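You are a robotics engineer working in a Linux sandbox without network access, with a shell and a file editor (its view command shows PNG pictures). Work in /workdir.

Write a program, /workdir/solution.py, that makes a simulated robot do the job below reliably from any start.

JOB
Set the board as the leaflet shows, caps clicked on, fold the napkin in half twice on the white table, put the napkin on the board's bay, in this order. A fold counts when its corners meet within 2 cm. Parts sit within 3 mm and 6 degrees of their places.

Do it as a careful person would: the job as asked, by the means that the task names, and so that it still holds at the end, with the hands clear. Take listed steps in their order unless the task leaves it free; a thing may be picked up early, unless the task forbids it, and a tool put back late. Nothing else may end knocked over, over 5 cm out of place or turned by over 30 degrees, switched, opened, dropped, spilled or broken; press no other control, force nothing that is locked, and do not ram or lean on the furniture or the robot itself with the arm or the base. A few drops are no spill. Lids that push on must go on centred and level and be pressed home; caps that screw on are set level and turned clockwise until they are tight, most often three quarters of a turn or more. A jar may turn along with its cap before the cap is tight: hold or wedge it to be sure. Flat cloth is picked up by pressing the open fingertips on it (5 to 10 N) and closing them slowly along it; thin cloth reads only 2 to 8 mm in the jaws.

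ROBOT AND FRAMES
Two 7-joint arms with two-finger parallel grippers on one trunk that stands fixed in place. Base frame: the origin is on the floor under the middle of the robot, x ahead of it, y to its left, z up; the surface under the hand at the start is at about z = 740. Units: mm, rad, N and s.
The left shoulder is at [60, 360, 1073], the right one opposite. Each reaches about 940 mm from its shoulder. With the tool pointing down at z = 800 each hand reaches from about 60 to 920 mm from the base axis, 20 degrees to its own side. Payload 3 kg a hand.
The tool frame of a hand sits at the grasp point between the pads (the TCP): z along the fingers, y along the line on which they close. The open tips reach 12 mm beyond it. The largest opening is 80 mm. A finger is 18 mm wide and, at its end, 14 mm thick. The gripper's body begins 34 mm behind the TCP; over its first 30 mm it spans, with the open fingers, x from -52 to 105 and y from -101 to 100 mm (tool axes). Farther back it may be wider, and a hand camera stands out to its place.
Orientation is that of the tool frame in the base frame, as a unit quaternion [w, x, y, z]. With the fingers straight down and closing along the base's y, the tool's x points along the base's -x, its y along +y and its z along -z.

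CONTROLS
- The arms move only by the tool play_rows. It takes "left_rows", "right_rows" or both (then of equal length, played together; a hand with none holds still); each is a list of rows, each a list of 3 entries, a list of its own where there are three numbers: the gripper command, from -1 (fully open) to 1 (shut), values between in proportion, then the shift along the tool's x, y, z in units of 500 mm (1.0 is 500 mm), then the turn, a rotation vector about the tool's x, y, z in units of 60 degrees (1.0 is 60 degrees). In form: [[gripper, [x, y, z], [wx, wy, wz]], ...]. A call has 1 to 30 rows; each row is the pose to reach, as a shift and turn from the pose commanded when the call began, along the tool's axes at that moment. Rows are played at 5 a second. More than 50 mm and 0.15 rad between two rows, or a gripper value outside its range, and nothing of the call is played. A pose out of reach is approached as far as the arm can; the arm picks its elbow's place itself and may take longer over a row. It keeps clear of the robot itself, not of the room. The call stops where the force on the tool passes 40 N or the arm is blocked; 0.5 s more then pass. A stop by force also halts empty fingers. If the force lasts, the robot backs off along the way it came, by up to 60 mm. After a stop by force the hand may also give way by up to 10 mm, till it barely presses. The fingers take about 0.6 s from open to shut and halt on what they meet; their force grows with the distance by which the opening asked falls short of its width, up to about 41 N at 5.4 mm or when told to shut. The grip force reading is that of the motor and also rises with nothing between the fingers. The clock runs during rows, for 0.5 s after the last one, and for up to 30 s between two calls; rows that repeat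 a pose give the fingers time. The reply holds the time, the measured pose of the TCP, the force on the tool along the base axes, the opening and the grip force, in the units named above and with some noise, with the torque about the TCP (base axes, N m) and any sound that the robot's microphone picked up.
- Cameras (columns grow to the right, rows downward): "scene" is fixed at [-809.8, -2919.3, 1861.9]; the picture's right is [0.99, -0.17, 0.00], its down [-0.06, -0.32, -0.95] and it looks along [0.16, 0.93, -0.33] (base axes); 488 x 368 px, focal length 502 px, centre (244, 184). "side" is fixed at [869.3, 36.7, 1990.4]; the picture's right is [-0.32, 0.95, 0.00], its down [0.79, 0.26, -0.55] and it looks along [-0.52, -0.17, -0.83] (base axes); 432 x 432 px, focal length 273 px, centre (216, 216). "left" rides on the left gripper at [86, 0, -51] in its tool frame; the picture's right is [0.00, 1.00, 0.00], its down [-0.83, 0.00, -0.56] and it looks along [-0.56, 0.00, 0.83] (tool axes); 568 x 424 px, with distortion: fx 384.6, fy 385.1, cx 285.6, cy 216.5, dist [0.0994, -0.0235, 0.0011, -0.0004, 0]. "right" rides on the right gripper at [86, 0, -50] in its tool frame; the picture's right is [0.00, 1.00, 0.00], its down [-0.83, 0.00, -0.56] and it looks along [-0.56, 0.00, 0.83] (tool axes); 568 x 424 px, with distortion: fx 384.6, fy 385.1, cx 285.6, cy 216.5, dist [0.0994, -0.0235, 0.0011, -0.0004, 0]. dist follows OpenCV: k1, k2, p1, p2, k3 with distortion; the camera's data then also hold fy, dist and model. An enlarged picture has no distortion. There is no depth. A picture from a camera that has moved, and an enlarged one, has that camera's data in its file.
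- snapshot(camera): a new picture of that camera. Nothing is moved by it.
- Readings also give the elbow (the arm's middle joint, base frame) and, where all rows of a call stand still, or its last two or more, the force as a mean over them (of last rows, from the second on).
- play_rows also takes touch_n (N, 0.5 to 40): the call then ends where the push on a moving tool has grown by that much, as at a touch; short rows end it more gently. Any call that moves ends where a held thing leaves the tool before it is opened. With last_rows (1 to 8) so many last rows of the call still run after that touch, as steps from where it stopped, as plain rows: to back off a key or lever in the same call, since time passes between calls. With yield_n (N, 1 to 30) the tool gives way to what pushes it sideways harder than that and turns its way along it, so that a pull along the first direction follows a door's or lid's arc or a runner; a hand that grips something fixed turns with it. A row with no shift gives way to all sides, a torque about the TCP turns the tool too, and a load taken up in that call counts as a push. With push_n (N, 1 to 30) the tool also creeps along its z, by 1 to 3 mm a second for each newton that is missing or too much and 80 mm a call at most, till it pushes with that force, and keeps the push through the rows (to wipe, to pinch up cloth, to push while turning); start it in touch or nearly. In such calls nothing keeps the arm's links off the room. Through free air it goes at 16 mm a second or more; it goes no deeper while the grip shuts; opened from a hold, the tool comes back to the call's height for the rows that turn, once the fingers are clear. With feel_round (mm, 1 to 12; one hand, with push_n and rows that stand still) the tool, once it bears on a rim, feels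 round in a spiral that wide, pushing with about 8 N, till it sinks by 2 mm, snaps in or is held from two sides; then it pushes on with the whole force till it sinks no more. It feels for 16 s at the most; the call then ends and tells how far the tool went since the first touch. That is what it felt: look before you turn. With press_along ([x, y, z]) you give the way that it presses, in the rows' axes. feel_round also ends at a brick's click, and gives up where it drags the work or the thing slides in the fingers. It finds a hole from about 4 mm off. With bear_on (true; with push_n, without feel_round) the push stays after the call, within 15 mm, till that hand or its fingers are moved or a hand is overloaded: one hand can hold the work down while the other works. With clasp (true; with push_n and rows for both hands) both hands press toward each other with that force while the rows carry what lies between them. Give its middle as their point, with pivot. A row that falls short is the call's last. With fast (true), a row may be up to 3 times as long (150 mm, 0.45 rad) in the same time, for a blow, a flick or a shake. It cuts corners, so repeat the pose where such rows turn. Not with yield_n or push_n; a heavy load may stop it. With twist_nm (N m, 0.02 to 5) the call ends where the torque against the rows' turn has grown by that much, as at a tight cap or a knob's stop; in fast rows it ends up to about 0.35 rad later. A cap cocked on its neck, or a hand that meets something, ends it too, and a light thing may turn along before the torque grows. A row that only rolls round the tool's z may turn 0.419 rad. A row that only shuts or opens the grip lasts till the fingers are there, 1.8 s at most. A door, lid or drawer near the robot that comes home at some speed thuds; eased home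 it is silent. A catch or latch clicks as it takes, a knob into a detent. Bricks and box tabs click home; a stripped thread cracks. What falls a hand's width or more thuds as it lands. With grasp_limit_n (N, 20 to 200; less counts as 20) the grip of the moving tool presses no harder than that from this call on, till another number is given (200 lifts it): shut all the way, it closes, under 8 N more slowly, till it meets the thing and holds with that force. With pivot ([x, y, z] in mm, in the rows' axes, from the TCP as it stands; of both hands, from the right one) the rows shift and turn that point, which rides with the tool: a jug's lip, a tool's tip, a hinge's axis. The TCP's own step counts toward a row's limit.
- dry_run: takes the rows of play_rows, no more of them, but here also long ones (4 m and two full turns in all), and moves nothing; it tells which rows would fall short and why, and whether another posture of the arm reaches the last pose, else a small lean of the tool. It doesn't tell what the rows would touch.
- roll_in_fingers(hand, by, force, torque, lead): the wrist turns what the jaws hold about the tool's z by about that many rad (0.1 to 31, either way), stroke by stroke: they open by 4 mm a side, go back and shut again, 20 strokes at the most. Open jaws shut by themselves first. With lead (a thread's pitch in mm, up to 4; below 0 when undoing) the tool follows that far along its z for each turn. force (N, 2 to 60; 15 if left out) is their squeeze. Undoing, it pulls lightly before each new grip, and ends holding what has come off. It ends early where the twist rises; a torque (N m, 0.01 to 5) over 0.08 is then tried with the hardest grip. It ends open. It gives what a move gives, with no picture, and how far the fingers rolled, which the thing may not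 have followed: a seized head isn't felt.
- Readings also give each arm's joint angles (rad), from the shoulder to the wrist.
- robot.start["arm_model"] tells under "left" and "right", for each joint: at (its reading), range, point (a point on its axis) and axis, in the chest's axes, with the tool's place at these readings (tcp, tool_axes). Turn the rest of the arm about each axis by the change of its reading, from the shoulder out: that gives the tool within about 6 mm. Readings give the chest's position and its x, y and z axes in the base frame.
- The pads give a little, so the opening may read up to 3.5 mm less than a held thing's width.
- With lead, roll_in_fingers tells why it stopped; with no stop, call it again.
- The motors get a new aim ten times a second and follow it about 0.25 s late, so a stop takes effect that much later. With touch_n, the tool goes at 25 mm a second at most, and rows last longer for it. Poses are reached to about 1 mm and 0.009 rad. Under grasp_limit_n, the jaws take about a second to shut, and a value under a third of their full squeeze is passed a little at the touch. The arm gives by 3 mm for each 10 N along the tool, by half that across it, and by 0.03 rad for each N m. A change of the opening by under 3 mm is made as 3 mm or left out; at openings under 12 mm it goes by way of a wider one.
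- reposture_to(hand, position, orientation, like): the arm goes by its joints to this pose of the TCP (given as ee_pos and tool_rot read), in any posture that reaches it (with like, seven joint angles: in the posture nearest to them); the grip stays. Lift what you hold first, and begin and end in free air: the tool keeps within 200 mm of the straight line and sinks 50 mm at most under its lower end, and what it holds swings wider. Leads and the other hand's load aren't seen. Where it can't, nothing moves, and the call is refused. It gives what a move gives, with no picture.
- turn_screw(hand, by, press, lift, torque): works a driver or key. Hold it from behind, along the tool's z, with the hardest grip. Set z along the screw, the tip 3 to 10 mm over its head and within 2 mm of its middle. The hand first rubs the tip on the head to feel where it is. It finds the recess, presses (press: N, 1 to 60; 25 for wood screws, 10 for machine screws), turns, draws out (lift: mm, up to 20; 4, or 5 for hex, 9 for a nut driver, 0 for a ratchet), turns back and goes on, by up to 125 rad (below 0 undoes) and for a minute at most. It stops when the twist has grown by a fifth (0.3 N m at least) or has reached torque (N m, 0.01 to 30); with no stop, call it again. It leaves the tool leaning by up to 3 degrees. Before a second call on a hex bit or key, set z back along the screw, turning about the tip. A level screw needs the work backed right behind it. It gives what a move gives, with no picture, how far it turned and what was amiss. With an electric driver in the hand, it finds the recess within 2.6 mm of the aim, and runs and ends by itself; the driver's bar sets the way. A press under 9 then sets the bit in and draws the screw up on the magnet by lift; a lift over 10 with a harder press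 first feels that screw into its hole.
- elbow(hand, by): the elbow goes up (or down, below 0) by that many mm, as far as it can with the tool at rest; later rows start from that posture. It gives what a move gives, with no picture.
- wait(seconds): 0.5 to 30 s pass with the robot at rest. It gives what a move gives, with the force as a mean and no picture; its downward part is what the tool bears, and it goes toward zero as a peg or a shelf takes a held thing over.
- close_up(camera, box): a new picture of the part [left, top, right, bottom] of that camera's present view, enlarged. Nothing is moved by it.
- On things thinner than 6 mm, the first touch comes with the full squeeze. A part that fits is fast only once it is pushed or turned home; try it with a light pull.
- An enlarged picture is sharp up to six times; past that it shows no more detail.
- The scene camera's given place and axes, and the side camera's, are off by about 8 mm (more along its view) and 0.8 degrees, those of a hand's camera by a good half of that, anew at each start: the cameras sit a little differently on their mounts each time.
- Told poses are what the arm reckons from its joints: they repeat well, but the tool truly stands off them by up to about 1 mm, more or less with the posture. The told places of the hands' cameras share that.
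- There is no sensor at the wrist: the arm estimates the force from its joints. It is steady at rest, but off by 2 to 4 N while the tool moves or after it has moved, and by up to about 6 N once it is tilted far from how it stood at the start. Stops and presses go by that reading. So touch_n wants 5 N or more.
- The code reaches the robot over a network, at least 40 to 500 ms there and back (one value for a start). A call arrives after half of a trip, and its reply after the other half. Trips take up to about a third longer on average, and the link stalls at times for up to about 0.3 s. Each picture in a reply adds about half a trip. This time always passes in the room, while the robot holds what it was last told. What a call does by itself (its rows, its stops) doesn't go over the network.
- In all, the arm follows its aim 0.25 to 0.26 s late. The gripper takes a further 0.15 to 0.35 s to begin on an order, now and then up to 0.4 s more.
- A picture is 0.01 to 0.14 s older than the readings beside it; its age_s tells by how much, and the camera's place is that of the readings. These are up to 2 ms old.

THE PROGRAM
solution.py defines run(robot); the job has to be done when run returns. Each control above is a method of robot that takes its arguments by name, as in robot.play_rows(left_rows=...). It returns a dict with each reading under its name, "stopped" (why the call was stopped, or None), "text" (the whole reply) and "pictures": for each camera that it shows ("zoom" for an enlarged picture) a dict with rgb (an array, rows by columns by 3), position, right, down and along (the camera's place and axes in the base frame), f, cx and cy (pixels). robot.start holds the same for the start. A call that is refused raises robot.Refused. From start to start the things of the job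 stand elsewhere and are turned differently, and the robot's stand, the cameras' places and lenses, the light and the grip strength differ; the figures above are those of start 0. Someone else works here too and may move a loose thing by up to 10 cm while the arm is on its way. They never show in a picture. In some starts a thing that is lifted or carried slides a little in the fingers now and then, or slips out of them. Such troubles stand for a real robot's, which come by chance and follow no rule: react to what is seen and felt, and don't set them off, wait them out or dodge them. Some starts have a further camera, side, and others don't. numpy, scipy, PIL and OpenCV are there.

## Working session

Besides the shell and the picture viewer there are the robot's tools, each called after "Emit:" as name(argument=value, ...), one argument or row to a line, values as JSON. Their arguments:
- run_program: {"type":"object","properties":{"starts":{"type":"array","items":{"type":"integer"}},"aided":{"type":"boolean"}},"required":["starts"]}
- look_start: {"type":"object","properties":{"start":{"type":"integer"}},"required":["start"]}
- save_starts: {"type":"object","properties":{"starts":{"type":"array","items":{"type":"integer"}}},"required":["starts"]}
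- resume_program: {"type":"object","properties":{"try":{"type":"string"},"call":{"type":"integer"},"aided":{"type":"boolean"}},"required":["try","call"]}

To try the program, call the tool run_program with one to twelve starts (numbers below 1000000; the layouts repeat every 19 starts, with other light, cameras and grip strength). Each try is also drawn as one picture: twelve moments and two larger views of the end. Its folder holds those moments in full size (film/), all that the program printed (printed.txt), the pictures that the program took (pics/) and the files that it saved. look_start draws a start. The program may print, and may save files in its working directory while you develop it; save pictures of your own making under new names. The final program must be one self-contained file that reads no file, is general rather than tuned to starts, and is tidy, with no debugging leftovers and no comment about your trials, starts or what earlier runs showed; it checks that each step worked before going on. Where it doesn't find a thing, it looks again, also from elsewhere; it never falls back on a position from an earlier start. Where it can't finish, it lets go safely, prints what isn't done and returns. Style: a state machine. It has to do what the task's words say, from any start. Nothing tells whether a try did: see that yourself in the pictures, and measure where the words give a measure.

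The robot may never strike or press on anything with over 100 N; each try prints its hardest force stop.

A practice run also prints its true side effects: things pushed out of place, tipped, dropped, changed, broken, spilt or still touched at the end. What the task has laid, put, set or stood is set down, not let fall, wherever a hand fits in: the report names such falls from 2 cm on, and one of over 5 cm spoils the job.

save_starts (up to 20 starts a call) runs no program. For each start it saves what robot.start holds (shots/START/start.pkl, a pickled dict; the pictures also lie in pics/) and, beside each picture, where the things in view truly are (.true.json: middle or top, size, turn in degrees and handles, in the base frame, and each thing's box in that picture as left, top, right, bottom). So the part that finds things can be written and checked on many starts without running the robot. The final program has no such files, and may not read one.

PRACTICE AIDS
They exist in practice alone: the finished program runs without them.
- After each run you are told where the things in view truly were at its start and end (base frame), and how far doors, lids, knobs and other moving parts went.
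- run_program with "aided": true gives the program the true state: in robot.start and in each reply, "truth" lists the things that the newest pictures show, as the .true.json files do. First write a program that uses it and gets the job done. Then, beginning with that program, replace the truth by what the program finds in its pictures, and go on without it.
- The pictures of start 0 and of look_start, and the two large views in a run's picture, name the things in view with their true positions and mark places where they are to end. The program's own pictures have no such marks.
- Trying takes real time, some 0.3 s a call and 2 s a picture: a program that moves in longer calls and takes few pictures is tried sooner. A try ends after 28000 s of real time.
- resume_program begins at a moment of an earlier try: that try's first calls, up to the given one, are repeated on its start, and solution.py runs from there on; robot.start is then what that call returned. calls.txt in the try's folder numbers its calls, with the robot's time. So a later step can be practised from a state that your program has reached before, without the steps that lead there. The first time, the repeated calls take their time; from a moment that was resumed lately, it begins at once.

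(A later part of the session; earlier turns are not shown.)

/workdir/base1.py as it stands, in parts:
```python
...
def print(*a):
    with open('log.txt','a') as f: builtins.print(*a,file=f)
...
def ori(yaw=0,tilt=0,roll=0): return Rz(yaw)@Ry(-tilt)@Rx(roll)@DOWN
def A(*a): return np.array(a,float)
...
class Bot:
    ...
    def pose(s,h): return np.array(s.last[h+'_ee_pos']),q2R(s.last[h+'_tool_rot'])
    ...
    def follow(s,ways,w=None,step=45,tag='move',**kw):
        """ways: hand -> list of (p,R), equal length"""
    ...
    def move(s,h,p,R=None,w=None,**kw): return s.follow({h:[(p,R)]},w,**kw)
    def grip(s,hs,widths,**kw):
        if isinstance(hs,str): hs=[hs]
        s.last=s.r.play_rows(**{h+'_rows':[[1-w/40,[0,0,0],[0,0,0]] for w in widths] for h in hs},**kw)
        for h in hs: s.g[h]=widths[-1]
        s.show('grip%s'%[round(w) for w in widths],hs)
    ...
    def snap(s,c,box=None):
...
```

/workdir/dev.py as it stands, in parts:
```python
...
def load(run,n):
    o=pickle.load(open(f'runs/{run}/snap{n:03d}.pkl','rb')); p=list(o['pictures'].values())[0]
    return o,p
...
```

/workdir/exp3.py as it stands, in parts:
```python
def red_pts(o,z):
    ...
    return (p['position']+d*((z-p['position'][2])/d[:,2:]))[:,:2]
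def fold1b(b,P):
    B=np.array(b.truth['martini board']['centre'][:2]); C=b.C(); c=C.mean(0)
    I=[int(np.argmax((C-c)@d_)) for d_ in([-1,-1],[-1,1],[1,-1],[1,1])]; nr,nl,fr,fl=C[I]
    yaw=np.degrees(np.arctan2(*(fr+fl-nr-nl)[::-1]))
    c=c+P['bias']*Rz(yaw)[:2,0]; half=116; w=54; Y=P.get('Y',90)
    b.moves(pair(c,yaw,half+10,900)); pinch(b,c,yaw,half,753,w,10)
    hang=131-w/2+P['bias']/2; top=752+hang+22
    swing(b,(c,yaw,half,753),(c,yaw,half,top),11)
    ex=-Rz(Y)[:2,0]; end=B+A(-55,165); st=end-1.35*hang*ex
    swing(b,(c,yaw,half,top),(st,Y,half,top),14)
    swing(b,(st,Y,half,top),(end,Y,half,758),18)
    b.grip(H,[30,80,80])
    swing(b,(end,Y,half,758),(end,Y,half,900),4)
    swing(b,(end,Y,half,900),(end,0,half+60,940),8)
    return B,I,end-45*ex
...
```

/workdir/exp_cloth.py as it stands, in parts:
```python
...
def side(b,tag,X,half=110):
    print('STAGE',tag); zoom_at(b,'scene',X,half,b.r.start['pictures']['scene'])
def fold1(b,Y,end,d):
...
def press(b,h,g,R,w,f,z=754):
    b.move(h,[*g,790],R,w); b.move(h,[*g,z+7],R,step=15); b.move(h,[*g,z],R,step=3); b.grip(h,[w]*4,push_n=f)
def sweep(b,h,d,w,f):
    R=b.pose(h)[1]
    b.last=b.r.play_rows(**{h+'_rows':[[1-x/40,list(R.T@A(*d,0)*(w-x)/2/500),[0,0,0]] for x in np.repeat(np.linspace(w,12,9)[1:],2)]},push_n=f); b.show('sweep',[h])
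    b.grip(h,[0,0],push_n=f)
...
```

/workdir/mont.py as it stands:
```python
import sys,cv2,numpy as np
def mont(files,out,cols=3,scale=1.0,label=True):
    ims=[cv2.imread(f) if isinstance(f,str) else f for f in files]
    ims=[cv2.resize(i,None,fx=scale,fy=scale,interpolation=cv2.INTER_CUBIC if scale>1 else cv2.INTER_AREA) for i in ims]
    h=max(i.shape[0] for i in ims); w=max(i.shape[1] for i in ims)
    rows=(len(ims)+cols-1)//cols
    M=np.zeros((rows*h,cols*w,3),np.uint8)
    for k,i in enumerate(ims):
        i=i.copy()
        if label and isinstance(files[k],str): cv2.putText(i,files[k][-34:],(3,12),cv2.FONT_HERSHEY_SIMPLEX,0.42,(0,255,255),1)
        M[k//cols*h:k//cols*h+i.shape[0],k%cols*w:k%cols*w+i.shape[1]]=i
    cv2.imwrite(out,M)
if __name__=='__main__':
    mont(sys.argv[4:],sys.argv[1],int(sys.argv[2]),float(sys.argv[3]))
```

```bash
cd /workdir; python3 cl.py 021 0.5 | cut -c1-150; python3 - <<'E'
import glob,pickle,numpy as np,cv2
from mont import mont
rows=[[],[],[],[]]
for d in sorted(glob.glob('runs/021_*')):
    fs=sorted(glob.glob(d+'/snap*.pkl'))
    for r,f in zip(rows,[fs[1],fs[-4],fs[-2],fs[-1]]):
        p=list(pickle.load(open(f,'rb'))['pictures'].values())[0]; im=(255*(p['rgb'][...,::-1]/255.)**0.6).astype(np.uint8); im=cv2.resize(im,(480,340))
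        cv2.putText(im,d[-3:]+'/'+f[-7:-4],(4,24),0,0.9,(0,255,255),2); r.append(im)
mont(sum(rows,[]),'v/a.png',8,0.5)
E
```

```text
== runs/021_start209
{'bias': 2.5, 'io': 13, 'if': 5, 'tilts': (0, 0), 'w': 50, 'f': 12}
  !! move t=16.9 r=49 stopped in row 3 (right hand): the held thing left the tool; the commanded pose is now the measured one r [473.2, -9.0, 780.3] F
  fold1       [[329,118,741],[589,118,741],[588,121,742],[328,114,742]] 757.0 0.52 spread 261 | 80.1/0.2 80.1/0.0
  pinch       [[342,124,741],[580,123,741],[561,136,741],[355,128,742]] 760.0 0.5 spread 238 | 4.8/2.7
  both        [[339,109,741],[585,107,741],[566,125,741],[351,108,743]] 774.0 0.46 spread 246 | 2.1/23.8 4.8/2.9
  hang        [[483,61,741],[556,74,741],[550,95,756],[506,90,762]] 892.0 0.15 spread 77 | 2.1/24.1 2.1/23.7
  fold2       [[489,70,742],[560,63,741],[533,103,741],[474,98,741]] 775.0 0.34 spread 93 | 80.1/0.0 80.1/0.1
== runs/021_start214
{'bias': 2.5, 'io': 13, 'if': 5, 'tilts': (0, 0), 'w': 54, 'f': 12}
  fold1       [[379,116,741],[639,116,741],[636,121,742],[377,114,742]] 756.0 0.52 spread 262 | 80.0/0.0 80.0/0.1
  pinch       [[390,122,741],[630,120,741],[610,136,741],[405,129,742]] 758.0 0.5 spread 240 | 2.0/36.4
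              [[380,116,741],[639,115,741],[636,122,742],[379,114,742]] 756.0 0.52 spread 260 | 57.7/0.1
  pinch       [[390,121,741],[631,120,741],[611,137,741],[407,130,742]] 757.0 0.5 spread 241 | 2.0/36.7
              [[375,113,741],[635,116,741],[631,125,742],[374,112,742]] 756.0 0.53 spread 261 | 57.7/0.1
  pinch       [[387,120,741],[626,121,741],[607,138,741],[402,128,742]] 757.0 0.5 spread 239 | 2.0/36.5
  both        [[385,103,741],[631,96,741],[613,120,741],[397,108,743]] 774.0 0.45 spread 246 | 6.6/3.7 2.0/36.7
  hang        [[545,73,741],[600,80,741],[590,107,752],[570,109,754]] 885.0 0.12 spread 57 | 2.0/36.7 2.0/36.4
  fold2       [[553,80,741],[591,78,741],[562,122,741],[551,98,741]] 768.0 0.32 spread 53 | 80.0/0.0 80.0/0.1
== runs/021_start215
{'bias': 2.5, 'io': 13, 'if': 5, 'tilts': (0, 0), 'w': 46, 'f': 12}
  fold1       [[383,68,741],[643,62,741],[640,70,742],[380,66,742]] 756.0 0.53 spread 263 | 80.0/0.1 80.0/0.0
  pinch       [[406,80,741],[624,78,741],[613,87,742],[407,79,742]] 762.0 0.47 spread 218 | 2.0/40.0
              [[381,66,741],[640,65,741],[634,73,742],[380,65,742]] 756.0 0.52 spread 260 | 49.7/0.0
  pinch       [[393,74,741],[633,70,741],[610,87,741],[406,82,742]] 758.0 0.5 spread 240 | 2.0/31.3
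              [[384,69,741],[642,63,741],[636,73,741],[380,66,742]] 757.0 0.51 spread 262 | 49.7/0.1
  pinch       [[406,81,741],[626,77,741],[612,89,741],[407,80,742]] 760.0 0.47 spread 220 | 2.1/25.6
  both        [[404,66,741],[631,55,741],[619,72,741],[404,58,742]] 761.0 0.44 spread 227 | 3.9/5.9 2.1/25.9
  hang        [[585,25,741],[612,-41,741],[600,62,755],[561,56,762]] 885.0 0.14 spread 112 | 2.1/39.9 2.1/25.6
  fold2       [[585,15,741],[618,-55,741],[563,86,741],[535,70,741]] 769.0 0.35 spread 151 | 80.0/0.0 80.0/0.1
== runs/021_start226
{'bias': 2.5, 'io': 13, 'if': 5, 'tilts': (0, 0), 'w': 50, 'f': 20}
  !! move t=15.7 r=50 stopped in row 3 (right hand): the held thing left the tool; the commanded pose is now the measured one r [470.3, -47.4, 776.8] 
  fold1       [[328,67,741],[588,69,741],[588,71,741],[328,64,742]] 757.0 0.52 spread 260 | 80.0/0.1 80.0/0.0
  pinch       [[341,73,741],[579,74,741],[563,85,741],[358,78,742]] 759.0 0.5 spread 238 | 7.1/4.5
              [[328,66,741],[588,69,741],[587,72,741],[330,63,742]] 756.0 0.52 spread 260 | 54.2/0.1
  pinch       [[341,73,741],[579,74,741],[563,86,741],[361,80,742]] 758.0 0.5 spread 238 | 6.8/4.9
              [[324,64,741],[584,71,741],[583,75,742],[327,61,742]] 756.0 0.52 spread 260 | 54.2/0.1
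  pinch       [[339,71,741],[576,75,741],[558,88,741],[354,76,743]] 758.0 0.5 spread 237 | 8.1/6.0
  both        [[337,59,741],[581,59,741],[563,76,741],[350,60,743]] 774.0 0.47 spread 244 | 9.3/25.6 7.8/5.4
  hang        [[489,16,741],[542,17,741],[538,50,754],[518,54,755]] 889.0 0.12 spread 61 | 2.5/9.4 1.9/25.6
  fold2       [[486,34,741],[562,7,741],[528,64,741],[488,67,741]] 771.0 0.31 spread 95 | 80.0/0.1 80.0/0.1
== runs/021_start228
{'bias': 2.5, 'io': 13, 'if': 5, 'tilts': (0, 0), 'w': 54, 'f': 20}
  fold1       [[333,116,741],[594,113,741],[589,119,742],[330,115,742]] 756.0 0.52 spread 264 | 79.9/0.0 79.9/0.0
  pinch       [[359,127,741],[573,127,741],[563,134,742],[361,127,742]] 765.0 0.46 spread 214 | 8.1/5.9
              [[327,113,741],[586,116,741],[581,121,742],[326,112,742]] 756.0 0.52 spread 260 | 57.5/0.0
  pinch       [[354,128,741],[563,131,741],[554,136,742],[353,127,742]] 764.0 0.47 spread 210 | 2.2/28.0
              [[330,115,741],[588,119,741],[583,122,742],[327,111,742]] 756.0 0.52 spread 261 | 58.6/0.1
  pinch       [[356,125,741],[565,132,741],[559,136,742],[353,123,742]] 764.0 0.46 spread 212 | 2.4/9.6
  both        [[353,112,741],[572,111,741],[567,113,742],[351,106,742]] 765.0 0.42 spread 221 | 7.0/3.4 2.4/8.9
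  hang        [[489,23,741],[563,52,741],[549,90,756],[516,103,757]] 888.0 0.14 spread 91 | 1.9/29.1 2.4/8.7
  fold2       [[503,5,741],[547,71,741],[521,107,741],[487,113,741]] 777.0 0.28 spread 109 | 79.9/0.1 79.9/0.1
== runs/021_start233
{'bias': 2.5, 'io': 12, 'if': 5, 'tilts': (14, -8), 'w': 50, 'f': 12}
  fold1       [[380,118,741],[640,115,741],[638,119,742],[378,114,742]] 756.0 0.52 spread 262 | 79.9/0.0 79.9/0.0
  pinch       [[392,124,741],[632,120,741],[613,134,741],[407,131,742]] 759.0 0.5 spread 240 | 3.2/3.6
  !! grip[0, 0] t=52.6 r=183 stopped in row 1 (right hand): the force on the tool passed its limit at 40 N (the readings are from after the stop); the
  !! both t=52.6 r=183 stopped in row 1 (right hand): the force on the tool passed its limit at 40 N (the readings are from after the stop); the comma
  both        [[386,111,741],[640,94,741],[623,113,741],[399,117,742]] 777.0 0.46 spread 255 | 1.8/27.8 2.0/27.9
  hang        [[546,73,741],[624,43,741],[595,104,755],[576,116,756]] 887.0 0.13 spread 89 | 1.8/28.1 2.0/28.1
  fold2       [[558,100,741],[613,48,741],[561,127,744],[552,130,741]] 774.0 0.32 spread 102 | 79.9/0.1 79.8/0.0
== runs/021_start234
{'bias': 2.5, 'io': 13, 'if': 5, 'tilts': (14, -8), 'w': 50, 'f': 20}
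  fold1       [[382,66,741],[642,65,741],[639,70,742],[379,65,742]] 756.0 0.52 spread 263 | 80.1/0.1 80.1/0.0
  pinch       [[395,72,741],[633,70,741],[613,83,741],[409,79,742]] 759.0 0.48 spread 238 | 4.6/6.3
  !! grip[0, 0] t=56.0 r=188 stopped in row 1 (right hand): the force on the tool passed its limit at 40 N (the readings are from after the stop); the
  !! both t=56.0 r=188 stopped in row 1 (right hand): the force on the tool passed its limit at 40 N (the readings are from after the stop); the comma
  both        [[388,61,741],[641,54,741],[622,73,741],[400,63,743]] 765.0 0.48 spread 253 | 30.1/0.0 2.7/0.0
  hang        [[539,28,741],[567,29,741],[599,63,760],[564,60,760]] 884.0 0.13 spread 72 | 3.1/4.8 2.0/33.2
  fold2       [[534,37,741],[578,38,741],[561,77,741],[554,59,741]] 767.0 0.3 spread 48 | 80.1/0.1 80.1/0.0
== runs/021_start245
{'bias': 2.5, 'io': 17, 'if': 2, 'tilts': (0, 0), 'w': 50, 'f': 12}
  fold1       [[330,67,741],[591,67,741],[589,70,742],[329,64,742]] 756.0 0.52 spread 262 | 79.7/0.0 79.7/0.1
  pinch       [[342,73,741],[581,72,741],[561,86,741],[358,80,742]] 758.0 0.5 spread 239 | 3.2/4.1
  both        [[339,56,741],[586,56,741],[567,72,741],[351,59,742]] 764.0 0.46 spread 247 | 0.0/25.7 2.0/33.1
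  hang        [[345,43,741],[597,55,741],[545,69,756],[543,78,755]] 882.0 0.28 spread 252 | 0.0/25.9 2.0/32.8
  fold2       [[340,40,741],[595,47,741],[510,70,742],[505,72,742]] 785.0 0.3 spread 255 | 79.9/0.0 79.9/0.1
```

View /workdir/v/a.png

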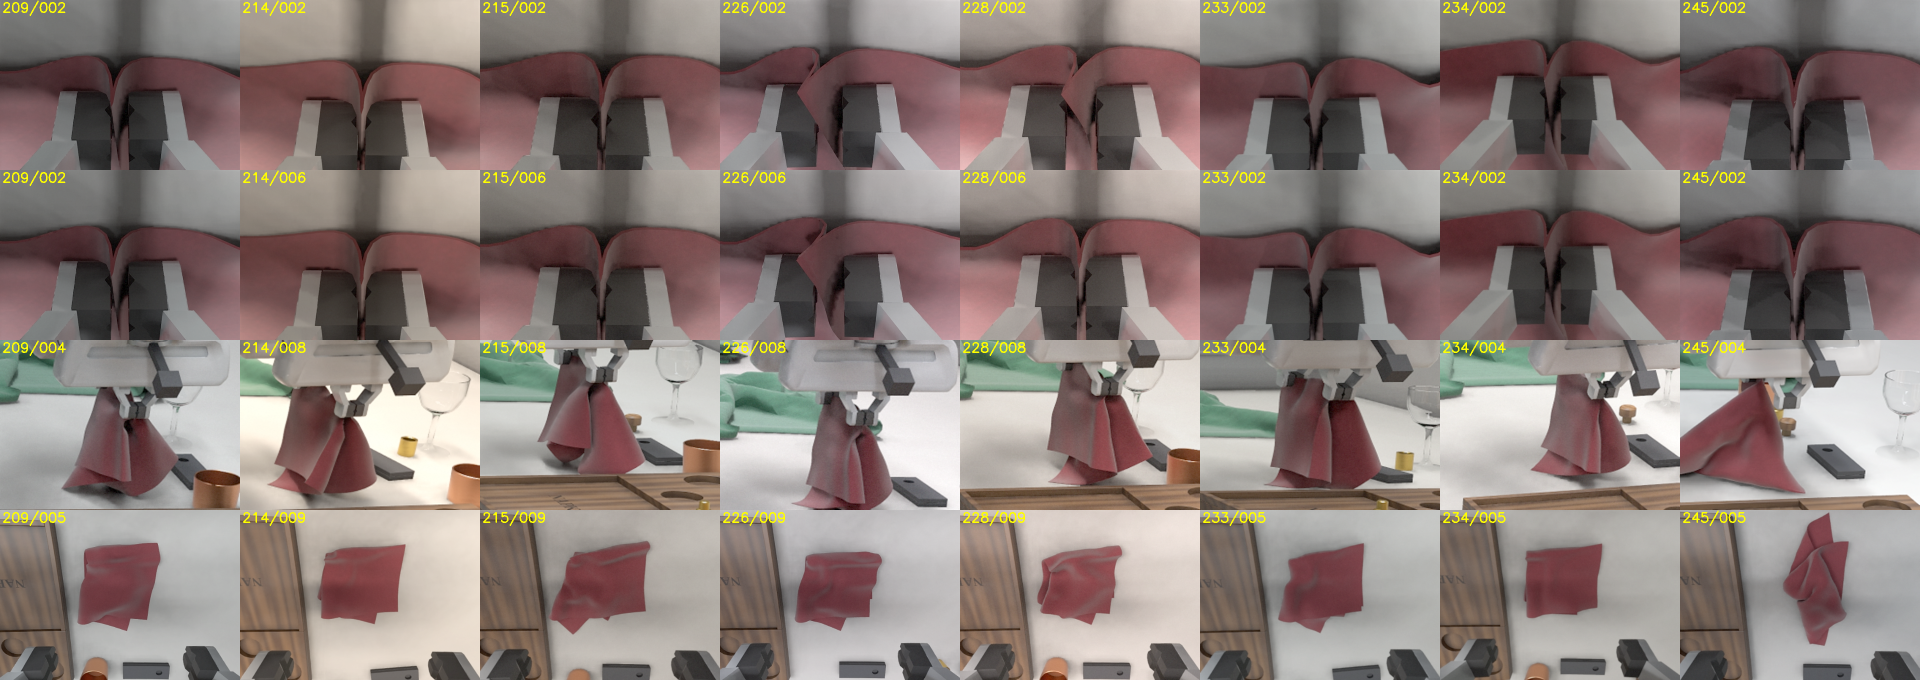

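```bash
cd /workdir
python3 - <<'E'
s=open('exp3.py').read()
s=s[:s.index('def fold1b')]+'''def rehang(b,h,P,c,tag):
    """c: rough centre; the roll is on the +y side"""
    print('STAGE',tag); b.move(h,[c[0]+10,c[1],940],ori(0,-15),80); X=red_pts(b.snap(h),748); C=b.C()
    x=np.median(X[:,0]); front=np.percentile(X[abs(X[:,0]-x)<20,1],99.8); m=X[:,1]>front-35; x=(np.percentile(X[m,0],1)+np.percentile(X[m,0],99))/2
    print('front %.0f x %.0f len'%(front,x),(front-C[:,1]).round())
    w=50; press(b,h,A(x,front-P['ins']+w/2),ori(0),w,8,756); sweep(b,h,A(0,-1),w,8)
    p=b.pose(h)[0]
    for _ in range(2): b.move(h,[p[0],p[1]-50,895],ori(0),step=14)
    return p
def lay(b,h,x,y,z,run=150):
    b.move(h,[x,y-run,z+131],ori(0),step=20); side(b,'hang',[x,y-run,830])
    b.move(h,[x,y,z],ori(0),step=10); b.grip(h,[25,45,45]); b.move(h,b.pose(h)[0]+A(0,0,90),step=20)
def planx(b,P):
    B,C=fold1(b,0,A(-115,290),-1); h='left'; b.move('right',[420,-560,1000],ori(0))
    o=np.argsort(C[:,1]); u=C[o[2:]].mean(0)-C[o[:2]].mean(0); u/=np.linalg.norm(u); ex=A(u[1],-u[0]); yaw=np.degrees(np.arctan2(ex[1],ex[0]))
    w=P['w']; f=P.get('f',8); near=C[o[2:]].mean(0); far=C[o[:2]].mean(0)
    if P['g']=='end':
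        R=ori(yaw); g=near-ex*P.get('across',62)+u*(5-w/2)
        press(b,h,g,R,w,f,753); sweep(b,h,-u,w,f); tilt=lambda t: R
    else:
        R=ori(yaw-90); g=near-ex*(128+6-w/2)-u*P.get('in',14); b.move(h,[*g,860],R)
        press(b,h,g,R,w,f,753); sweep(b,h,ex,w,f); tilt=lambda t: ori(yaw-90,-P.get('flip',0)*t)
    print('STAGE pinch'); b.snap(h,[100,200,470,424])
    p=b.pose(h)[0]; a=(near-p[:2])@u; run=260-2*a+P['over']
    way=[([*(p[:2]-u*run*(1-np.cos(np.pi*t))/2),754+P['arc']*(130-a)*np.sin(np.pi*t)+12*t],tilt(t)) for t in np.linspace(0,1,25)[1:]]
    b.follow({h:way[:12]}); b.move(h,*way[11]); side(b,'mid',[*(p[:2]-u*run/2),790]); b.follow({h:way[12:]}); side(b,'laid',[*(p[:2]-u*run),770])
    b.grip(h,[20,40,40]); b.move(h,b.pose(h)[0]+A(0,0,90),step=20)
    c=(near+far)/2-ex*62-u*60
    p=rehang(b,h,P,c,'rough'); lay(b,h,p[0],B[1]+310,764)
    print('STAGE fold2'); b.move(h,[p[0]+10,B[1]+265,940],ori(0,-15),80); b.snap(h)
'''
open('exp5.py','w').write(s)
E
cat > par.py <<'E'
Z={'fn':planx,'g':'end','w':54,'over':6,'arc':0.9,'ins':32}
S={**Z,'g':'side','w':70,'over':0,'arc':0.8}
PARAMS={247:Z,252:{**Z,'across':80},253:{**Z,'w':76},264:{**Z,'w':66,'f':14},266:S,271:{**S,'flip':-30},272:{**S,'w':56,'flip':-30},283:{**S,'w':78,'in':24}}
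E
cat base1.py exp_cloth.py exp5.py par.py > solution.py; python3 -c "import ast;ast.parse(open('solution.py').read())"
```

```text
(no output)
```

Emit:
run_program(
  starts=[247,252,253,264,266,271,272,283],
  aided=true,
)

```text
start 247: the program ran to its end; ended at 92 s after 45 calls; force stops 0; side effects: none; picture: runs/022_start247/film.png
truly, at the start (base frame, mm): small martini glass middle [675.0, 222.0, 796.0], turned 63.0 degrees; copper cup middle [652.0, -3.0, 761.0], turned 176.0 degrees; olive dish middle [451.0, -311.0, 753.0], turned 174.0 degrees; vermouth atomiser middle [384.0, -330.0, 778.0], turned -99.0 degrees; small carafe middle [777.0, -339.0, 784.0], turned -33.0 degrees; carafe stopper middle [765.0, 179.0, 752.0], turned 30.0 degrees; atomiser cap middle [721.0, -190.0, 752.0], turned -12.0 degrees; napkin middle [478.0, 105.0, 740.0], its own corners [[345.0, 241.0, 741.0], [341.0, -19.0, 742.0], [604.0, -26.0, 741.0], [608.0, 234.0, 741.0]], 100% lying open; white table top [675.0, 410.0, 740.0], turned 90.0 degrees; board's bay top [450.0, -160.0, 753.0], turned -90.0 degrees; small holder middle [660.0, 104.0, 746.0], turned -90.0 degrees; martini board middle [515.0, -160.0, 751.0], turned -90.0 degrees; plum bitters bottle middle [607.0, -495.0, 792.0], turned 12.0 degrees; orange bitters bottle middle [690.0, -495.0, 792.0], turned 0.0 degrees; lemon bitters bottle middle [525.0, -495.0, 792.0], turned 12.0 degrees; leaflet middle [927.0, -136.0, 873.0], turned -91.0 degrees
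truly, at the end (base frame, mm): small martini glass middle [675.0, 222.0, 796.0], turned 63.0 degrees; copper cup middle [652.0, -3.0, 761.0], turned 176.0 degrees; olive dish middle [451.0, -311.0, 753.0], turned 174.0 degrees; vermouth atomiser middle [384.0, -330.0, 778.0], turned -99.0 degrees; small carafe middle [777.0, -339.0, 784.0], turned -33.0 degrees; napkin middle [451.0, 110.0, 746.0], its own corners [[517.0, 56.0, 754.0], [490.0, 73.0, 740.0], [513.0, 50.0, 741.0], [499.0, 43.0, 741.0]], 26% lying open; white table top [675.0, 410.0, 740.0], turned 90.0 degrees; board's bay top [450.0, -160.0, 753.0], turned -90.0 degrees; green dasher middle [464.0, -570.0, 772.0], turned 90.0 degrees; orange dasher middle [464.0, -520.0, 772.0], turned 90.0 degrees; red dust cap middle [412.0, -570.0, 757.0], turned 90.0 degrees; blue dust cap middle [412.0, -520.0, 757.0], turned 90.0 degrees; purple dasher middle [464.0, -620.0, 772.0], turned 90.0 degrees; yellow dust cap middle [412.0, -620.0, 757.0], turned 90.0 degrees; lemon bitters bottle middle [525.0, -495.0, 792.0], turned 12.0 degrees; red dasher middle [464.0, -670.0, 772.0], turned 90.0 degrees

start 252: the program ran to its end; ended at 93 s after 45 calls; force stops 0; side effects: none; picture: runs/022_start252/film.png
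truly, at the start (base frame, mm): small martini glass middle [817.0, 171.0, 796.0], turned 115.0 degrees; copper cup middle [769.0, -1.0, 761.0], turned -139.0 degrees; olive dish middle [547.0, -333.0, 753.0], turned -118.0 degrees; vermouth atomiser middle [438.0, -355.0, 778.0], turned -178.0 degrees; small carafe middle [777.0, -99.0, 784.0], turned 155.0 degrees; carafe stopper middle [727.0, 289.0, 752.0], turned 71.0 degrees; atomiser cap middle [782.0, 162.0, 752.0], turned 30.0 degrees; napkin middle [517.0, 113.0, 740.0], its own corners [[362.0, 224.0, 741.0], [402.0, -32.0, 742.0], [662.0, 5.0, 741.0], [622.0, 262.0, 741.0]], 100% lying open; white table top [725.0, 410.0, 740.0], turned 90.0 degrees; board's bay top [500.0, -160.0, 753.0], turned -90.0 degrees; small holder middle [717.0, 124.0, 746.0], turned -83.0 degrees; martini board middle [565.0, -160.0, 751.0], turned -90.0 degrees; lemon bitters bottle middle [575.0, -495.0, 792.0], turned 12.0 degrees; plum bitters bottle middle [657.0, -495.0, 792.0], turned 12.0 degrees; orange bitters bottle middle [740.0, -495.0, 792.0], turned 0.0 degrees
truly, at the end (base frame, mm): small martini glass middle [817.0, 171.0, 796.0], turned 115.0 degrees; copper cup middle [769.0, -1.0, 761.0], turned -139.0 degrees; olive dish middle [547.0, -333.0, 753.0], turned -118.0 degrees; vermouth atomiser middle [438.0, -355.0, 778.0], turned -178.0 degrees; small carafe middle [777.0, -99.0, 784.0], turned 155.0 degrees; atomiser cap middle [782.0, 162.0, 752.0], turned 30.0 degrees; napkin middle [505.0, 122.0, 746.0], its own corners [[581.0, 72.0, 743.0], [560.0, 75.0, 741.0], [560.0, 60.0, 741.0], [561.0, 48.0, 741.0]], 27% lying open; white table top [725.0, 410.0, 740.0], turned 90.0 degrees; board's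 bay top [500.0, -160.0, 753.0], turned -90.0 degrees; red dust cap middle [462.0, -570.0, 757.0], turned 90.0 degrees; blue dust cap middle [462.0, -520.0, 757.0], turned 90.0 degrees; yellow dust cap middle [462.0, -620.0, 757.0], turned 90.0 degrees; green dasher middle [514.0, -570.0, 772.0], turned 90.0 degrees; orange dasher middle [514.0, -520.0, 772.0], turned 90.0 degrees; purple dasher middle [514.0, -620.0, 772.0], turned 90.0 degrees; purple dust cap middle [462.0, -670.0, 757.0], turned 90.0 degrees

start 253: the program ran to its end; ended at 0 s after 0 calls; force stops 0; side effects: none; picture: runs/022_start253/film.png
truly, at the start (base frame, mm): small martini glass middle [814.0, 234.0, 796.0], turned 113.0 degrees; copper cup middle [731.0, -46.0, 761.0], turned 79.0 degrees; olive dish middle [473.0, -387.0, 753.0], turned 62.0 degrees; vermouth atomiser middle [561.0, -405.0, 778.0], turned 94.0 degrees; small carafe middle [714.0, -374.0, 784.0], turned -126.0 degrees; carafe stopper middle [737.0, 184.0, 752.0], turned 158.0 degrees; atomiser cap middle [798.0, 13.0, 752.0], turned -44.0 degrees; napkin middle [521.0, 96.0, 740.0], its own corners [[396.0, 239.0, 741.0], [377.0, -20.0, 742.0], [639.0, -42.0, 741.0], [658.0, 217.0, 741.0]], 100% lying open; white table top [725.0, 360.0, 740.0], turned 90.0 degrees; board's bay top [500.0, -210.0, 753.0], turned -90.0 degrees; yellow dust cap middle [462.0, -670.0, 757.0], turned 90.0 degrees; purple dust cap middle [462.0, -720.0, 757.0], turned 90.0 degrees; red dust cap middle [462.0, -620.0, 757.0], turned 90.0 degrees; orange dust cap middle [462.0, -770.0, 757.0], turned 90.0 degrees; small holder middle [710.0, 54.0, 746.0], turned -90.0 degrees; blue dust cap middle [462.0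, -570.0, 757.0], turned 90.0 degrees
truly, at the end (base frame, mm): small martini glass middle [814.0, 234.0, 796.0], turned 113.0 degrees; copper cup middle [731.0, -46.0, 761.0], turned 79.0 degrees; olive dish middle [473.0, -387.0, 753.0], turned 62.0 degrees; vermouth atomiser middle [561.0, -405.0, 778.0], turned 94.0 degrees; small carafe middle [714.0, -374.0, 784.0], turned -126.0 degrees; carafe stopper middle [737.0, 184.0, 752.0], turned 158.0 degrees; atomiser cap middle [798.0, 13.0, 752.0], turned -44.0 degrees; napkin middle [521.0, 96.0, 740.0], its own corners [[396.0, 239.0, 741.0], [377.0, -20.0, 742.0], [639.0, -42.0, 741.0], [658.0, 217.0, 741.0]], 100% lying open; white table top [725.0, 360.0, 740.0], turned 90.0 degrees; board's bay top [500.0, -210.0, 753.0], turned -90.0 degrees; yellow dust cap middle [462.0, -670.0, 757.0], turned 90.0 degrees; purple dust cap middle [462.0, -720.0, 757.0], turned 90.0 degrees; red dust cap middle [462.0, -620.0, 757.0], turned 90.0 degrees; orange dust cap middle [462.0, -770.0, 757.0], turned 90.0 degrees; small holder middle [710.0, 54.0, 746.0], turned -90.0 degrees; blue dust cap middle [462.0, -570.0, 757.0], turned 90.0 degrees

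start 264: the program ran to its end; ended at 100 s after 45 calls; force stops 0; side effects: none; picture: runs/022_start264/film.png
truly, at the start (base frame, mm): small martini glass middle [758.0, 90.0, 796.0], turned 47.0 degrees; copper cup middle [646.0, 294.0, 761.0], turned 114.0 degrees; olive dish middle [359.0, -368.0, 753.0], turned 112.0 degrees; vermouth atomiser middle [708.0, -418.0, 778.0], turned 26.0 degrees; small carafe middle [433.0, -362.0, 784.0], turned 0.0 degrees; carafe stopper middle [641.0, 171.0, 752.0], turned 93.0 degrees; atomiser cap middle [642.0, 218.0, 752.0], turned 118.0 degrees; napkin middle [461.0, 66.0, 740.0], its own corners [[313.0, 186.0, 741.0], [340.0, -73.0, 742.0], [601.0, -49.0, 741.0], [575.0, 209.0, 741.0]], 100% lying open; white table top [675.0, 360.0, 740.0], turned 90.0 degrees; board's bay top [450.0, -210.0, 753.0], turned -90.0 degrees; martini board middle [515.0, -210.0, 751.0], turned -90.0 degrees; lemon bitters bottle middle [525.0, -545.0, 792.0], turned 12.0 degrees; plum bitters bottle middle [607.0, -545.0, 792.0], turned 12.0 degrees; small holder middle [660.0, 54.0, 746.0], turned -90.0 degrees; orange bitters bottle middle [690.0, -545.0, 792.0], turned 0.0 degrees; leaflet middle [904.0, -194.0, 873.0], turned -91.0 degrees
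truly, at the end (base frame, mm): small martini glass middle [758.0, 90.0, 796.0], turned 47.0 degrees; copper cup middle [646.0, 294.0, 761.0], turned 114.0 degrees; olive dish middle [359.0, -368.0, 753.0], turned 112.0 degrees; vermouth atomiser middle [708.0, -418.0, 778.0], turned 26.0 degrees; small carafe middle [433.0, -362.0, 784.0], turned 0.0 degrees; carafe stopper middle [641.0, 171.0, 752.0], turned 93.0 degrees; atomiser cap middle [642.0, 218.0, 752.0], turned 118.0 degrees; napkin middle [448.0, 56.0, 745.0], its own corners [[511.0, 17.0, 744.0], [501.0, -3.0, 741.0], [506.0, -6.0, 742.0], [497.0, -22.0, 741.0]], 27% lying open; white table top [675.0, 360.0, 740.0], turned 90.0 degrees; board's bay top [450.0, -210.0, 753.0], turned -90.0 degrees; orange dasher middle [464.0, -570.0, 772.0], turned 90.0 degrees; blue dust cap middle [412.0, -570.0, 757.0], turned 90.0 degrees; lemon bitters bottle middle [525.0, -545.0, 792.0], turned 12.0 degrees; green dasher middle [464.0, -620.0, 772.0], turned 90.0 degrees; red dust cap middle [412.0, -620.0, 757.0], turned 90.0 degrees; purple dasher middle [464.0, -670.0, 772.0], turned 90.0 degrees

start 266: the program ran to its end; ended at 94 s after 46 calls; force stops 0; side effects: none; picture: runs/022_start266/film.png
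truly, at the start (base frame, mm): small martini glass middle [675.0, 222.0, 796.0], turned 63.0 degrees; copper cup middle [652.0, -3.0, 761.0], turned 176.0 degrees; olive dish middle [451.0, -311.0, 753.0], turned 174.0 degrees; vermouth atomiser middle [384.0, -330.0, 778.0], turned -99.0 degrees; small carafe middle [777.0, -339.0, 784.0], turned -33.0 degrees; carafe stopper middle [765.0, 179.0, 752.0], turned 30.0 degrees; atomiser cap middle [721.0, -190.0, 752.0], turned -12.0 degrees; napkin middle [478.0, 105.0, 740.0], its own corners [[345.0, 241.0, 741.0], [341.0, -19.0, 742.0], [604.0, -26.0, 741.0], [608.0, 234.0, 741.0]], 100% lying open; white table top [675.0, 410.0, 740.0], turned 90.0 degrees; board's bay top [450.0, -160.0, 753.0], turned -90.0 degrees; small holder middle [660.0, 104.0, 746.0], turned -90.0 degrees; martini board middle [515.0, -160.0, 751.0], turned -90.0 degrees; lemon bitters bottle middle [525.0, -495.0, 792.0], turned 12.0 degrees; plum bitters bottle middle [607.0, -495.0, 792.0], turned 12.0 degrees; orange bitters bottle middle [690.0, -495.0, 792.0], turned 0.0 degrees; leaflet middle [927.0, -136.0, 873.0], turned -91.0 degrees
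truly, at the end (base frame, mm): small martini glass middle [675.0, 222.0, 796.0], turned 63.0 degrees; copper cup middle [652.0, -3.0, 761.0], turned 176.0 degrees; olive dish middle [451.0, -311.0, 753.0], turned 174.0 degrees; vermouth atomiser middle [384.0, -330.0, 778.0], turned -99.0 degrees; small carafe middle [777.0, -339.0, 784.0], turned -33.0 degrees; napkin middle [454.0, 116.0, 749.0], its own corners [[459.0, 151.0, 764.0], [506.0, 117.0, 740.0], [513.0, 95.0, 741.0], [472.0, 145.0, 761.0]], 23% lying open; white table top [675.0, 410.0, 740.0], turned 90.0 degrees; board's bay top [450.0, -160.0, 753.0], turned -90.0 degrees; green dasher middle [464.0, -570.0, 772.0], turned 90.0 degrees; orange dasher middle [464.0, -520.0, 772.0], turned 90.0 degrees; red dust cap middle [412.0, -570.0, 757.0], turned 90.0 degrees; blue dust cap middle [412.0, -520.0, 757.0], turned 90.0 degrees; purple dasher middle [464.0, -620.0, 772.0], turned 90.0 degrees; yellow dust cap middle [412.0, -620.0, 757.0], turned 90.0 degrees; lemon bitters bottle middle [525.0, -495.0, 792.0], turned 12.0 degrees; red dasher middle [464.0, -670.0, 772.0], turned 90.0 degrees

start 271: the program ran to its end; ended at 99 s after 46 calls; force stops 0; side effects: none; picture: runs/022_start271/film.png
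truly, at the start (base frame, mm): small martini glass middle [817.0, 171.0, 796.0], turned 115.0 degrees; copper cup middle [769.0, -1.0, 761.0], turned -139.0 degrees; olive dish middle [547.0, -333.0, 753.0], turned -118.0 degrees; vermouth atomiser middle [438.0, -355.0, 778.0], turned -178.0 degrees; small carafe middle [777.0, -99.0, 784.0], turned 155.0 degrees; carafe stopper middle [727.0, 289.0, 752.0], turned 71.0 degrees; atomiser cap middle [782.0, 162.0, 752.0], turned 30.0 degrees; napkin middle [517.0, 113.0, 740.0], its own corners [[362.0, 224.0, 741.0], [402.0, -32.0, 742.0], [662.0, 5.0, 741.0], [622.0, 262.0, 741.0]], 100% lying open; white table top [725.0, 410.0, 740.0], turned 90.0 degrees; board's bay top [500.0, -160.0, 753.0], turned -90.0 degrees; martini board middle [565.0, -160.0, 751.0], turned -90.0 degrees; lemon bitters bottle middle [575.0, -495.0, 792.0], turned 12.0 degrees; plum bitters bottle middle [657.0, -495.0, 792.0], turned 12.0 degrees; orange bitters bottle middle [740.0, -495.0, 792.0], turned 0.0 degrees; small holder middle [717.0, 124.0, 746.0], turned -83.0 degrees; purple dasher middle [514.0, -620.0, 772.0], turned 90.0 degrees
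truly, at the end (base frame, mm): copper cup middle [769.0, -1.0, 761.0], turned -139.0 degrees; olive dish middle [547.0, -333.0, 753.0], turned -118.0 degrees; vermouth atomiser middle [438.0, -355.0, 778.0], turned -178.0 degrees; small carafe middle [777.0, -99.0, 784.0], turned 155.0 degrees; napkin middle [495.0, 92.0, 745.0], its own corners [[560.0, -12.0, 741.0], [535.0, 126.0, 740.0], [556.0, 110.0, 741.0], [548.0, -27.0, 741.0]], 39% lying open; white table top [725.0, 410.0, 740.0], turned 90.0 degrees; board's bay top [500.0, -160.0, 753.0], turned -90.0 degrees; red dust cap middle [462.0, -570.0, 757.0], turned 90.0 degrees; blue dust cap middle [462.0, -520.0, 757.0], turned 90.0 degrees; green dasher middle [514.0, -570.0, 772.0], turned 90.0 degrees; yellow dust cap middle [462.0, -620.0, 757.0], turned 90.0 degrees; orange dasher middle [514.0, -520.0, 772.0], turned 90.0 degrees; purple dasher middle [514.0, -620.0, 772.0], turned 90.0 degrees; purple dust cap middle [462.0, -670.0, 757.0], turned 90.0 degrees; lemon bitters bottle middle [575.0, -495.0, 792.0], turned 12.0 degrees; dasher holder middle [488.0, -645.0, 747.0], turned -90.0 degrees

start 272: the program ran to its end; ended at 103 s after 46 calls; force stops 0; side effects: none; picture: runs/022_start272/film.png
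truly, at the start (base frame, mm): small martini glass middle [814.0, 233.0, 796.0], turned 113.0 degrees; copper cup middle [731.0, -47.0, 761.0], turned 79.0 degrees; olive dish middle [473.0, -387.0, 753.0], turned 62.0 degrees; vermouth atomiser middle [561.0, -405.0, 778.0], turned 94.0 degrees; small carafe middle [713.0, -374.0, 784.0], turned -126.0 degrees; carafe stopper middle [737.0, 184.0, 752.0], turned 158.0 degrees; atomiser cap middle [798.0, 13.0, 752.0], turned -44.0 degrees; napkin middle [521.0, 95.0, 740.0], its own corners [[396.0, 239.0, 741.0], [377.0, -20.0, 742.0], [639.0, -42.0, 741.0], [658.0, 217.0, 741.0]], 100% lying open; white table top [725.0, 360.0, 740.0], turned 90.0 degrees; board's bay top [500.0, -210.0, 753.0], turned -90.0 degrees; martini board middle [565.0, -210.0, 751.0], turned -90.0 degrees; small holder middle [710.0, 54.0, 746.0], turned -90.0 degrees; lemon bitters bottle middle [575.0, -545.0, 792.0], turned 12.0 degrees; plum bitters bottle middle [657.0, -545.0, 792.0], turned 12.0 degrees
truly, at the end (base frame, mm): small martini glass middle [814.0, 233.0, 796.0], turned 113.0 degrees; copper cup middle [731.0, -47.0, 761.0], turned 79.0 degrees; olive dish middle [473.0, -387.0, 753.0], turned 62.0 degrees; vermouth atomiser middle [561.0, -405.0, 778.0], turned 94.0 degrees; small carafe middle [713.0, -374.0, 784.0], turned -126.0 degrees; carafe stopper middle [737.0, 184.0, 752.0], turned 158.0 degrees; napkin middle [489.0, -12.0, 752.0], its own corners [[483.0, 5.0, 744.0], [559.0, -46.0, 741.0], [558.0, -48.0, 741.0], [499.0, 100.0, 744.0]], 23% lying open; white table top [725.0, 360.0, 740.0], turned 90.0 degrees; board's bay top [500.0, -210.0, 753.0], turned -90.0 degrees; blue dust cap middle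 [462.0, -570.0, 757.0], turned 90.0 degrees; red dust cap middle [462.0, -620.0, 757.0], turned 90.0 degrees; orange dasher middle [514.0, -570.0, 772.0], turned 90.0 degrees; green dasher middle [514.0, -620.0, 772.0], turned 90.0 degrees; lemon bitters bottle middle [575.0, -545.0, 792.0], turned 12.0 degrees; yellow dust cap middle [462.0, -670.0, 757.0], turned 90.0 degrees; purple dasher middle [514.0, -670.0, 772.0], turned 90.0 degrees

start 283: the program ran to its end; ended at 102 s after 46 calls; force stops 0; side effects: none; picture: runs/022_start283/film.png
truly, at the start (base frame, mm): small martini glass middle [758.0, 90.0, 796.0], turned 47.0 degrees; copper cup middle [646.0, 294.0, 761.0], turned 114.0 degrees; olive dish middle [359.0, -368.0, 753.0], turned 112.0 degrees; vermouth atomiser middle [708.0, -418.0, 778.0], turned 26.0 degrees; small carafe middle [433.0, -362.0, 784.0], turned 0.0 degrees; carafe stopper middle [641.0, 171.0, 752.0], turned 93.0 degrees; atomiser cap middle [642.0, 218.0, 752.0], turned 118.0 degrees; napkin middle [461.0, 66.0, 740.0], its own corners [[313.0, 186.0, 741.0], [340.0, -73.0, 742.0], [601.0, -49.0, 741.0], [575.0, 209.0, 741.0]], 100% lying open; white table top [675.0, 360.0, 740.0], turned 90.0 degrees; board's bay top [450.0, -210.0, 753.0], turned -90.0 degrees; martini board middle [515.0, -210.0, 751.0], turned -90.0 degrees; small holder middle [660.0, 54.0, 746.0], turned -90.0 degrees; plum bitters bottle middle [607.0, -545.0, 792.0], turned 12.0 degrees; lemon bitters bottle middle [525.0, -545.0, 792.0], turned 12.0 degrees; orange bitters bottle middle [690.0, -545.0, 792.0], turned 0.0 degrees; leaflet middle [904.0, -194.0, 873.0], turned -91.0 degrees
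truly, at the end (base frame, mm): small martini glass middle [758.0, 90.0, 796.0], turned 47.0 degrees; copper cup middle [646.0, 294.0, 761.0], turned 114.0 degrees; olive dish middle [359.0, -368.0, 753.0], turned 112.0 degrees; vermouth atomiser middle [708.0, -418.0, 778.0], turned 26.0 degrees; small carafe middle [433.0, -362.0, 784.0], turned 0.0 degrees; carafe stopper middle [641.0, 171.0, 752.0], turned 93.0 degrees; atomiser cap middle [642.0, 218.0, 752.0], turned 118.0 degrees; napkin middle [455.0, 56.0, 747.0], its own corners [[435.0, 103.0, 755.0], [504.0, 50.0, 741.0], [501.0, 37.0, 741.0], [513.0, -59.0, 741.0]], 32% lying open; white table top [675.0, 360.0, 740.0], turned 90.0 degrees; board's bay top [450.0, -210.0, 753.0], turned -90.0 degrees; orange dasher middle [464.0, -570.0, 772.0], turned 90.0 degrees; blue dust cap middle [412.0, -570.0, 757.0], turned 90.0 degrees; lemon bitters bottle middle [525.0, -545.0, 792.0], turned 12.0 degrees; green dasher middle [464.0, -620.0, 772.0], turned 90.0 degrees; red dust cap middle [412.0, -620.0, 757.0], turned 90.0 degrees; purple dasher middle [464.0, -670.0, 772.0], turned 90.0 degrees
```

```bash
cd /workdir; tail -2 runs/022_start253/log.txt; mv runs/022_start253 runs/x022_start253; python3 cl.py 022 0.58 | cut -c1-150
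```

```text
KeyError: 'martini board'

== runs/022_start247
{'g': 'end', 'w': 54, 'over': 6, 'arc': 0.9, 'ins': 32}
  fold1       [[511,261,741],[510,0,741],[515,1,741],[510,260,742]] 757.0 0.53 spread 261 | 79.9/0.0 79.9/0.1
  pinch       [[506,236,743],[510,2,741],[514,3,741],[501,240,759]] 762.0 0.47 spread 239 | 3.8/33.2
  mid         [[504,151,822],[510,1,741],[514,2,741],[500,157,839]] 845.0 0.31 spread 184 | 3.8/32.5
  laid        [[508,56,751],[510,2,741],[515,1,742],[504,63,764]] 788.0 0.26 spread 67 | 3.8/33.0
  rough       [[507,1,757],[510,2,741],[515,1,742],[504,-8,741]] 785.0 0.27 spread 19 | 79.9/0.0
   front 126 x 457 len [125. 124. 125. 134.]
  hang        [[511,-8,785],[493,30,769],[505,13,770],[490,0,766]] 902.0 0.09 spread 45 | 2.4/32.5
  fold2       [[517,56,754],[490,73,740],[513,50,741],[499,43,741]] 780.0 0.26 spread 35 | 79.9/0.1
== runs/022_start252
{'g': 'end', 'w': 54, 'over': 6, 'arc': 0.9, 'ins': 32, 'across': 80}
  fold1       [[562,259,741],[559,-1,741],[565,-1,741],[560,259,742]] 757.0 0.53 spread 260 | 79.8/0.0 80.0/0.0
  pinch       [[548,250,745],[559,0,741],[564,1,741],[546,248,761]] 761.0 0.47 spread 250 | 3.5/34.5
  mid         [[543,164,819],[559,-1,741],[564,0,741],[544,166,830]] 842.0 0.32 spread 190 | 3.5/35.1
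  laid        [[556,61,747],[559,0,741],[564,0,741],[554,64,757]] 784.0 0.26 spread 67 | 3.5/35.1
  rough       [[558,-6,756],[559,0,741],[564,0,741],[556,-14,741]] 782.0 0.27 spread 17 | 79.5/0.1
   front 119 x 508 len [125. 119. 119. 133.]
  hang        [[566,-1,786],[553,12,775],[553,8,771],[550,-5,763]] 903.0 0.09 spread 28 | 2.9/16.6
  fold2       [[581,72,743],[560,75,741],[560,60,741],[561,48,741]] 769.0 0.27 spread 31 | 80.0/0.0
== runs/022_start264
{'g': 'end', 'w': 66, 'over': 6, 'arc': 0.9, 'ins': 32, 'f': 14}
  fold1       [[511,209,741],[506,-51,741],[513,-50,741],[509,210,742]] 757.0 0.53 spread 261 | 80.0/0.0 80.0/0.0
  pinch       [[493,166,771],[507,-49,741],[513,-49,741],[491,186,776]] 776.0 0.47 spread 239 | 6.1/8.4
  mid         [[501,93,824],[507,-50,741],[513,-48,741],[475,119,836]] 844.0 0.33 spread 196 | 2.7/29.1
  laid        [[501,14,767],[507,-50,741],[512,-49,741],[494,27,779]] 786.0 0.26 spread 87 | 2.7/28.7
  rough       [[508,-19,758],[507,-50,741],[512,-49,742],[503,-69,743]] 773.0 0.27 spread 52 | 79.6/0.0
   front 77 x 458 len [ 96. 127. 126. 146.]
  hang        [[509,-79,796],[497,-57,766],[508,-64,767],[501,-67,758]] 900.0 0.1 spread 41 | 8.2/23.4
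  fold2       [[511,17,744],[501,-3,741],[506,-6,742],[497,-22,741]] 768.0 0.27 spread 42 | 80.0/0.1
== runs/022_start266
{'g': 'side', 'w': 70, 'over': 0, 'arc': 0.8, 'ins': 32}
  fold1       [[513,263,741],[513,3,741],[515,2,742],[509,262,742]] 757.0 0.52 spread 261 | 79.9/0.1 79.9/0.0
  pinch       [[509,266,741],[510,6,741],[511,6,742],[504,264,742]] 763.0 0.46 spread 260 | 4.8/6.9
  mid         [[430,160,776],[512,10,741],[514,9,742],[438,147,779]] 861.0 0.26 spread 176 | 4.6/6.4
  laid        [[448,70,757],[512,10,740],[512,8,741],[463,59,750]] 775.0 0.23 spread 91 | 4.6/6.2
  rough       [[454,72,757],[512,10,740],[512,8,741],[468,59,750]] 778.0 0.24 spread 88 | 79.7/0.0
   front 78 x 457 len [ 6. 68. 70. 19.]
  hang        [[456,-1,886],[511,16,821],[509,13,822],[470,-1,888]] 899.0 0.11 spread 87 | 3.6/27.8
  fold2       [[459,151,764],[506,117,740],[513,95,741],[472,145,761]] 774.0 0.23 spread 81 | 79.9/0.0
== runs/022_start271
{'g': 'side', 'w': 70, 'over': 0, 'arc': 0.8, 'ins': 32, 'flip': -30}
  fold1       [[561,261,741],[560,0,741],[565,1,741],[559,261,742]] 757.0 0.53 spread 261 | 80.0/0.0 80.0/0.1
  pinch       [[555,264,741],[554,8,741],[558,11,742],[547,265,743]] 762.0 0.44 spread 257 | 4.3/12.7
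  mid         [[484,133,772],[554,10,741],[558,14,742],[492,122,780]] 861.0 0.22 spread 145 | 4.3/12.6
  laid        [[491,34,748],[555,10,741],[555,11,742],[505,24,746]] 785.0 0.23 spread 69 | 4.3/13.1
  rough       [[496,34,750],[555,10,741],[555,11,742],[510,24,746]] 781.0 0.23 spread 64 | 80.0/0.0
   front 65 x 492 len [31. 55. 54. 41.]
  hang        [[576,-56,763],[539,38,842],[535,26,836],[570,-60,763]] 901.0 0.2 spread 130 | 2.5/38.5
  fold2       [[560,-12,741],[535,126,740],[556,110,741],[548,-27,741]] 769.0 0.39 spread 154 | 80.0/0.0
== runs/022_start272
{'g': 'side', 'w': 56, 'over': 0, 'arc': 0.8, 'ins': 32, 'flip': -30}
  fold1       [[560,210,741],[562,-50,741],[566,-49,742],[558,210,742]] 757.0 0.53 spread 260 | 80.2/0.1 80.2/0.0
  pinch       [[557,213,741],[559,-48,741],[563,-47,742],[555,212,742]] 760.0 0.48 spread 261 | 6.5/12.8
  mid         [[462,79,752],[559,-47,741],[562,-45,742],[471,71,762]] 862.0 0.22 spread 160 | 6.5/12.9
  laid        [[476,-3,754],[559,-47,741],[559,-47,741],[489,-14,751]] 789.0 0.22 spread 95 | 6.5/13.1
  rough       [[477,-3,754],[559,-46,741],[558,-47,741],[490,-15,751]] 779.0 0.22 spread 93 | 80.2/0.1
   front -4 x 495 len [-1. 42. 43. 11.]
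  hang        [[485,3,752],[559,-46,741],[558,-47,741],[492,-50,889]] 889.0 0.18 spread 163 | 1.1/32.1
  fold2       [[483,5,744],[559,-46,741],[558,-48,741],[499,100,744]] 781.0 0.23 spread 159 | 80.2/0.0
== runs/022_start283
{'g': 'side', 'w': 78, 'over': 0, 'arc': 0.8, 'ins': 32, 'in': 24}
  fold1       [[512,211,741],[510,-50,741],[515,-49,741],[509,211,742]] 756.0 0.53 spread 261 | 80.0/0.1 80.0/0.1
  pinch       [[507,212,741],[504,-47,741],[510,-46,741],[502,211,744]] 762.0 0.44 spread 259 | 3.6/32.4
  mid         [[435,108,768],[504,-47,741],[510,-46,741],[441,97,774]] 852.0 0.25 spread 173 | 3.6/32.1
  laid        [[428,17,760],[503,-45,741],[508,-46,741],[441,4,749]] 774.0 0.22 spread 104 | 3.6/32.3
  rough       [[436,23,761],[506,-43,741],[510,-44,742],[453,11,753]] 783.0 0.22 spread 102 | 79.6/0.0
   front 30 x 449 len [ 7. 73. 74. 19.]
  !! sweep t=79.0 r=250 stopped in row 16 (left hand): the held thing left the tool; the commanded pose is now the measured one l [450.7, 4.5, 757.4] 
  hang        [[445,-51,891],[496,-23,814],[495,-27,814],[517,-83,741]] 897.0 0.13 spread 169 | 3.4/4.9
  fold2       [[435,103,755],[504,50,741],[501,37,741],[513,-59,741]] 775.0 0.32 spread 180 | 80.0/0.1
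```

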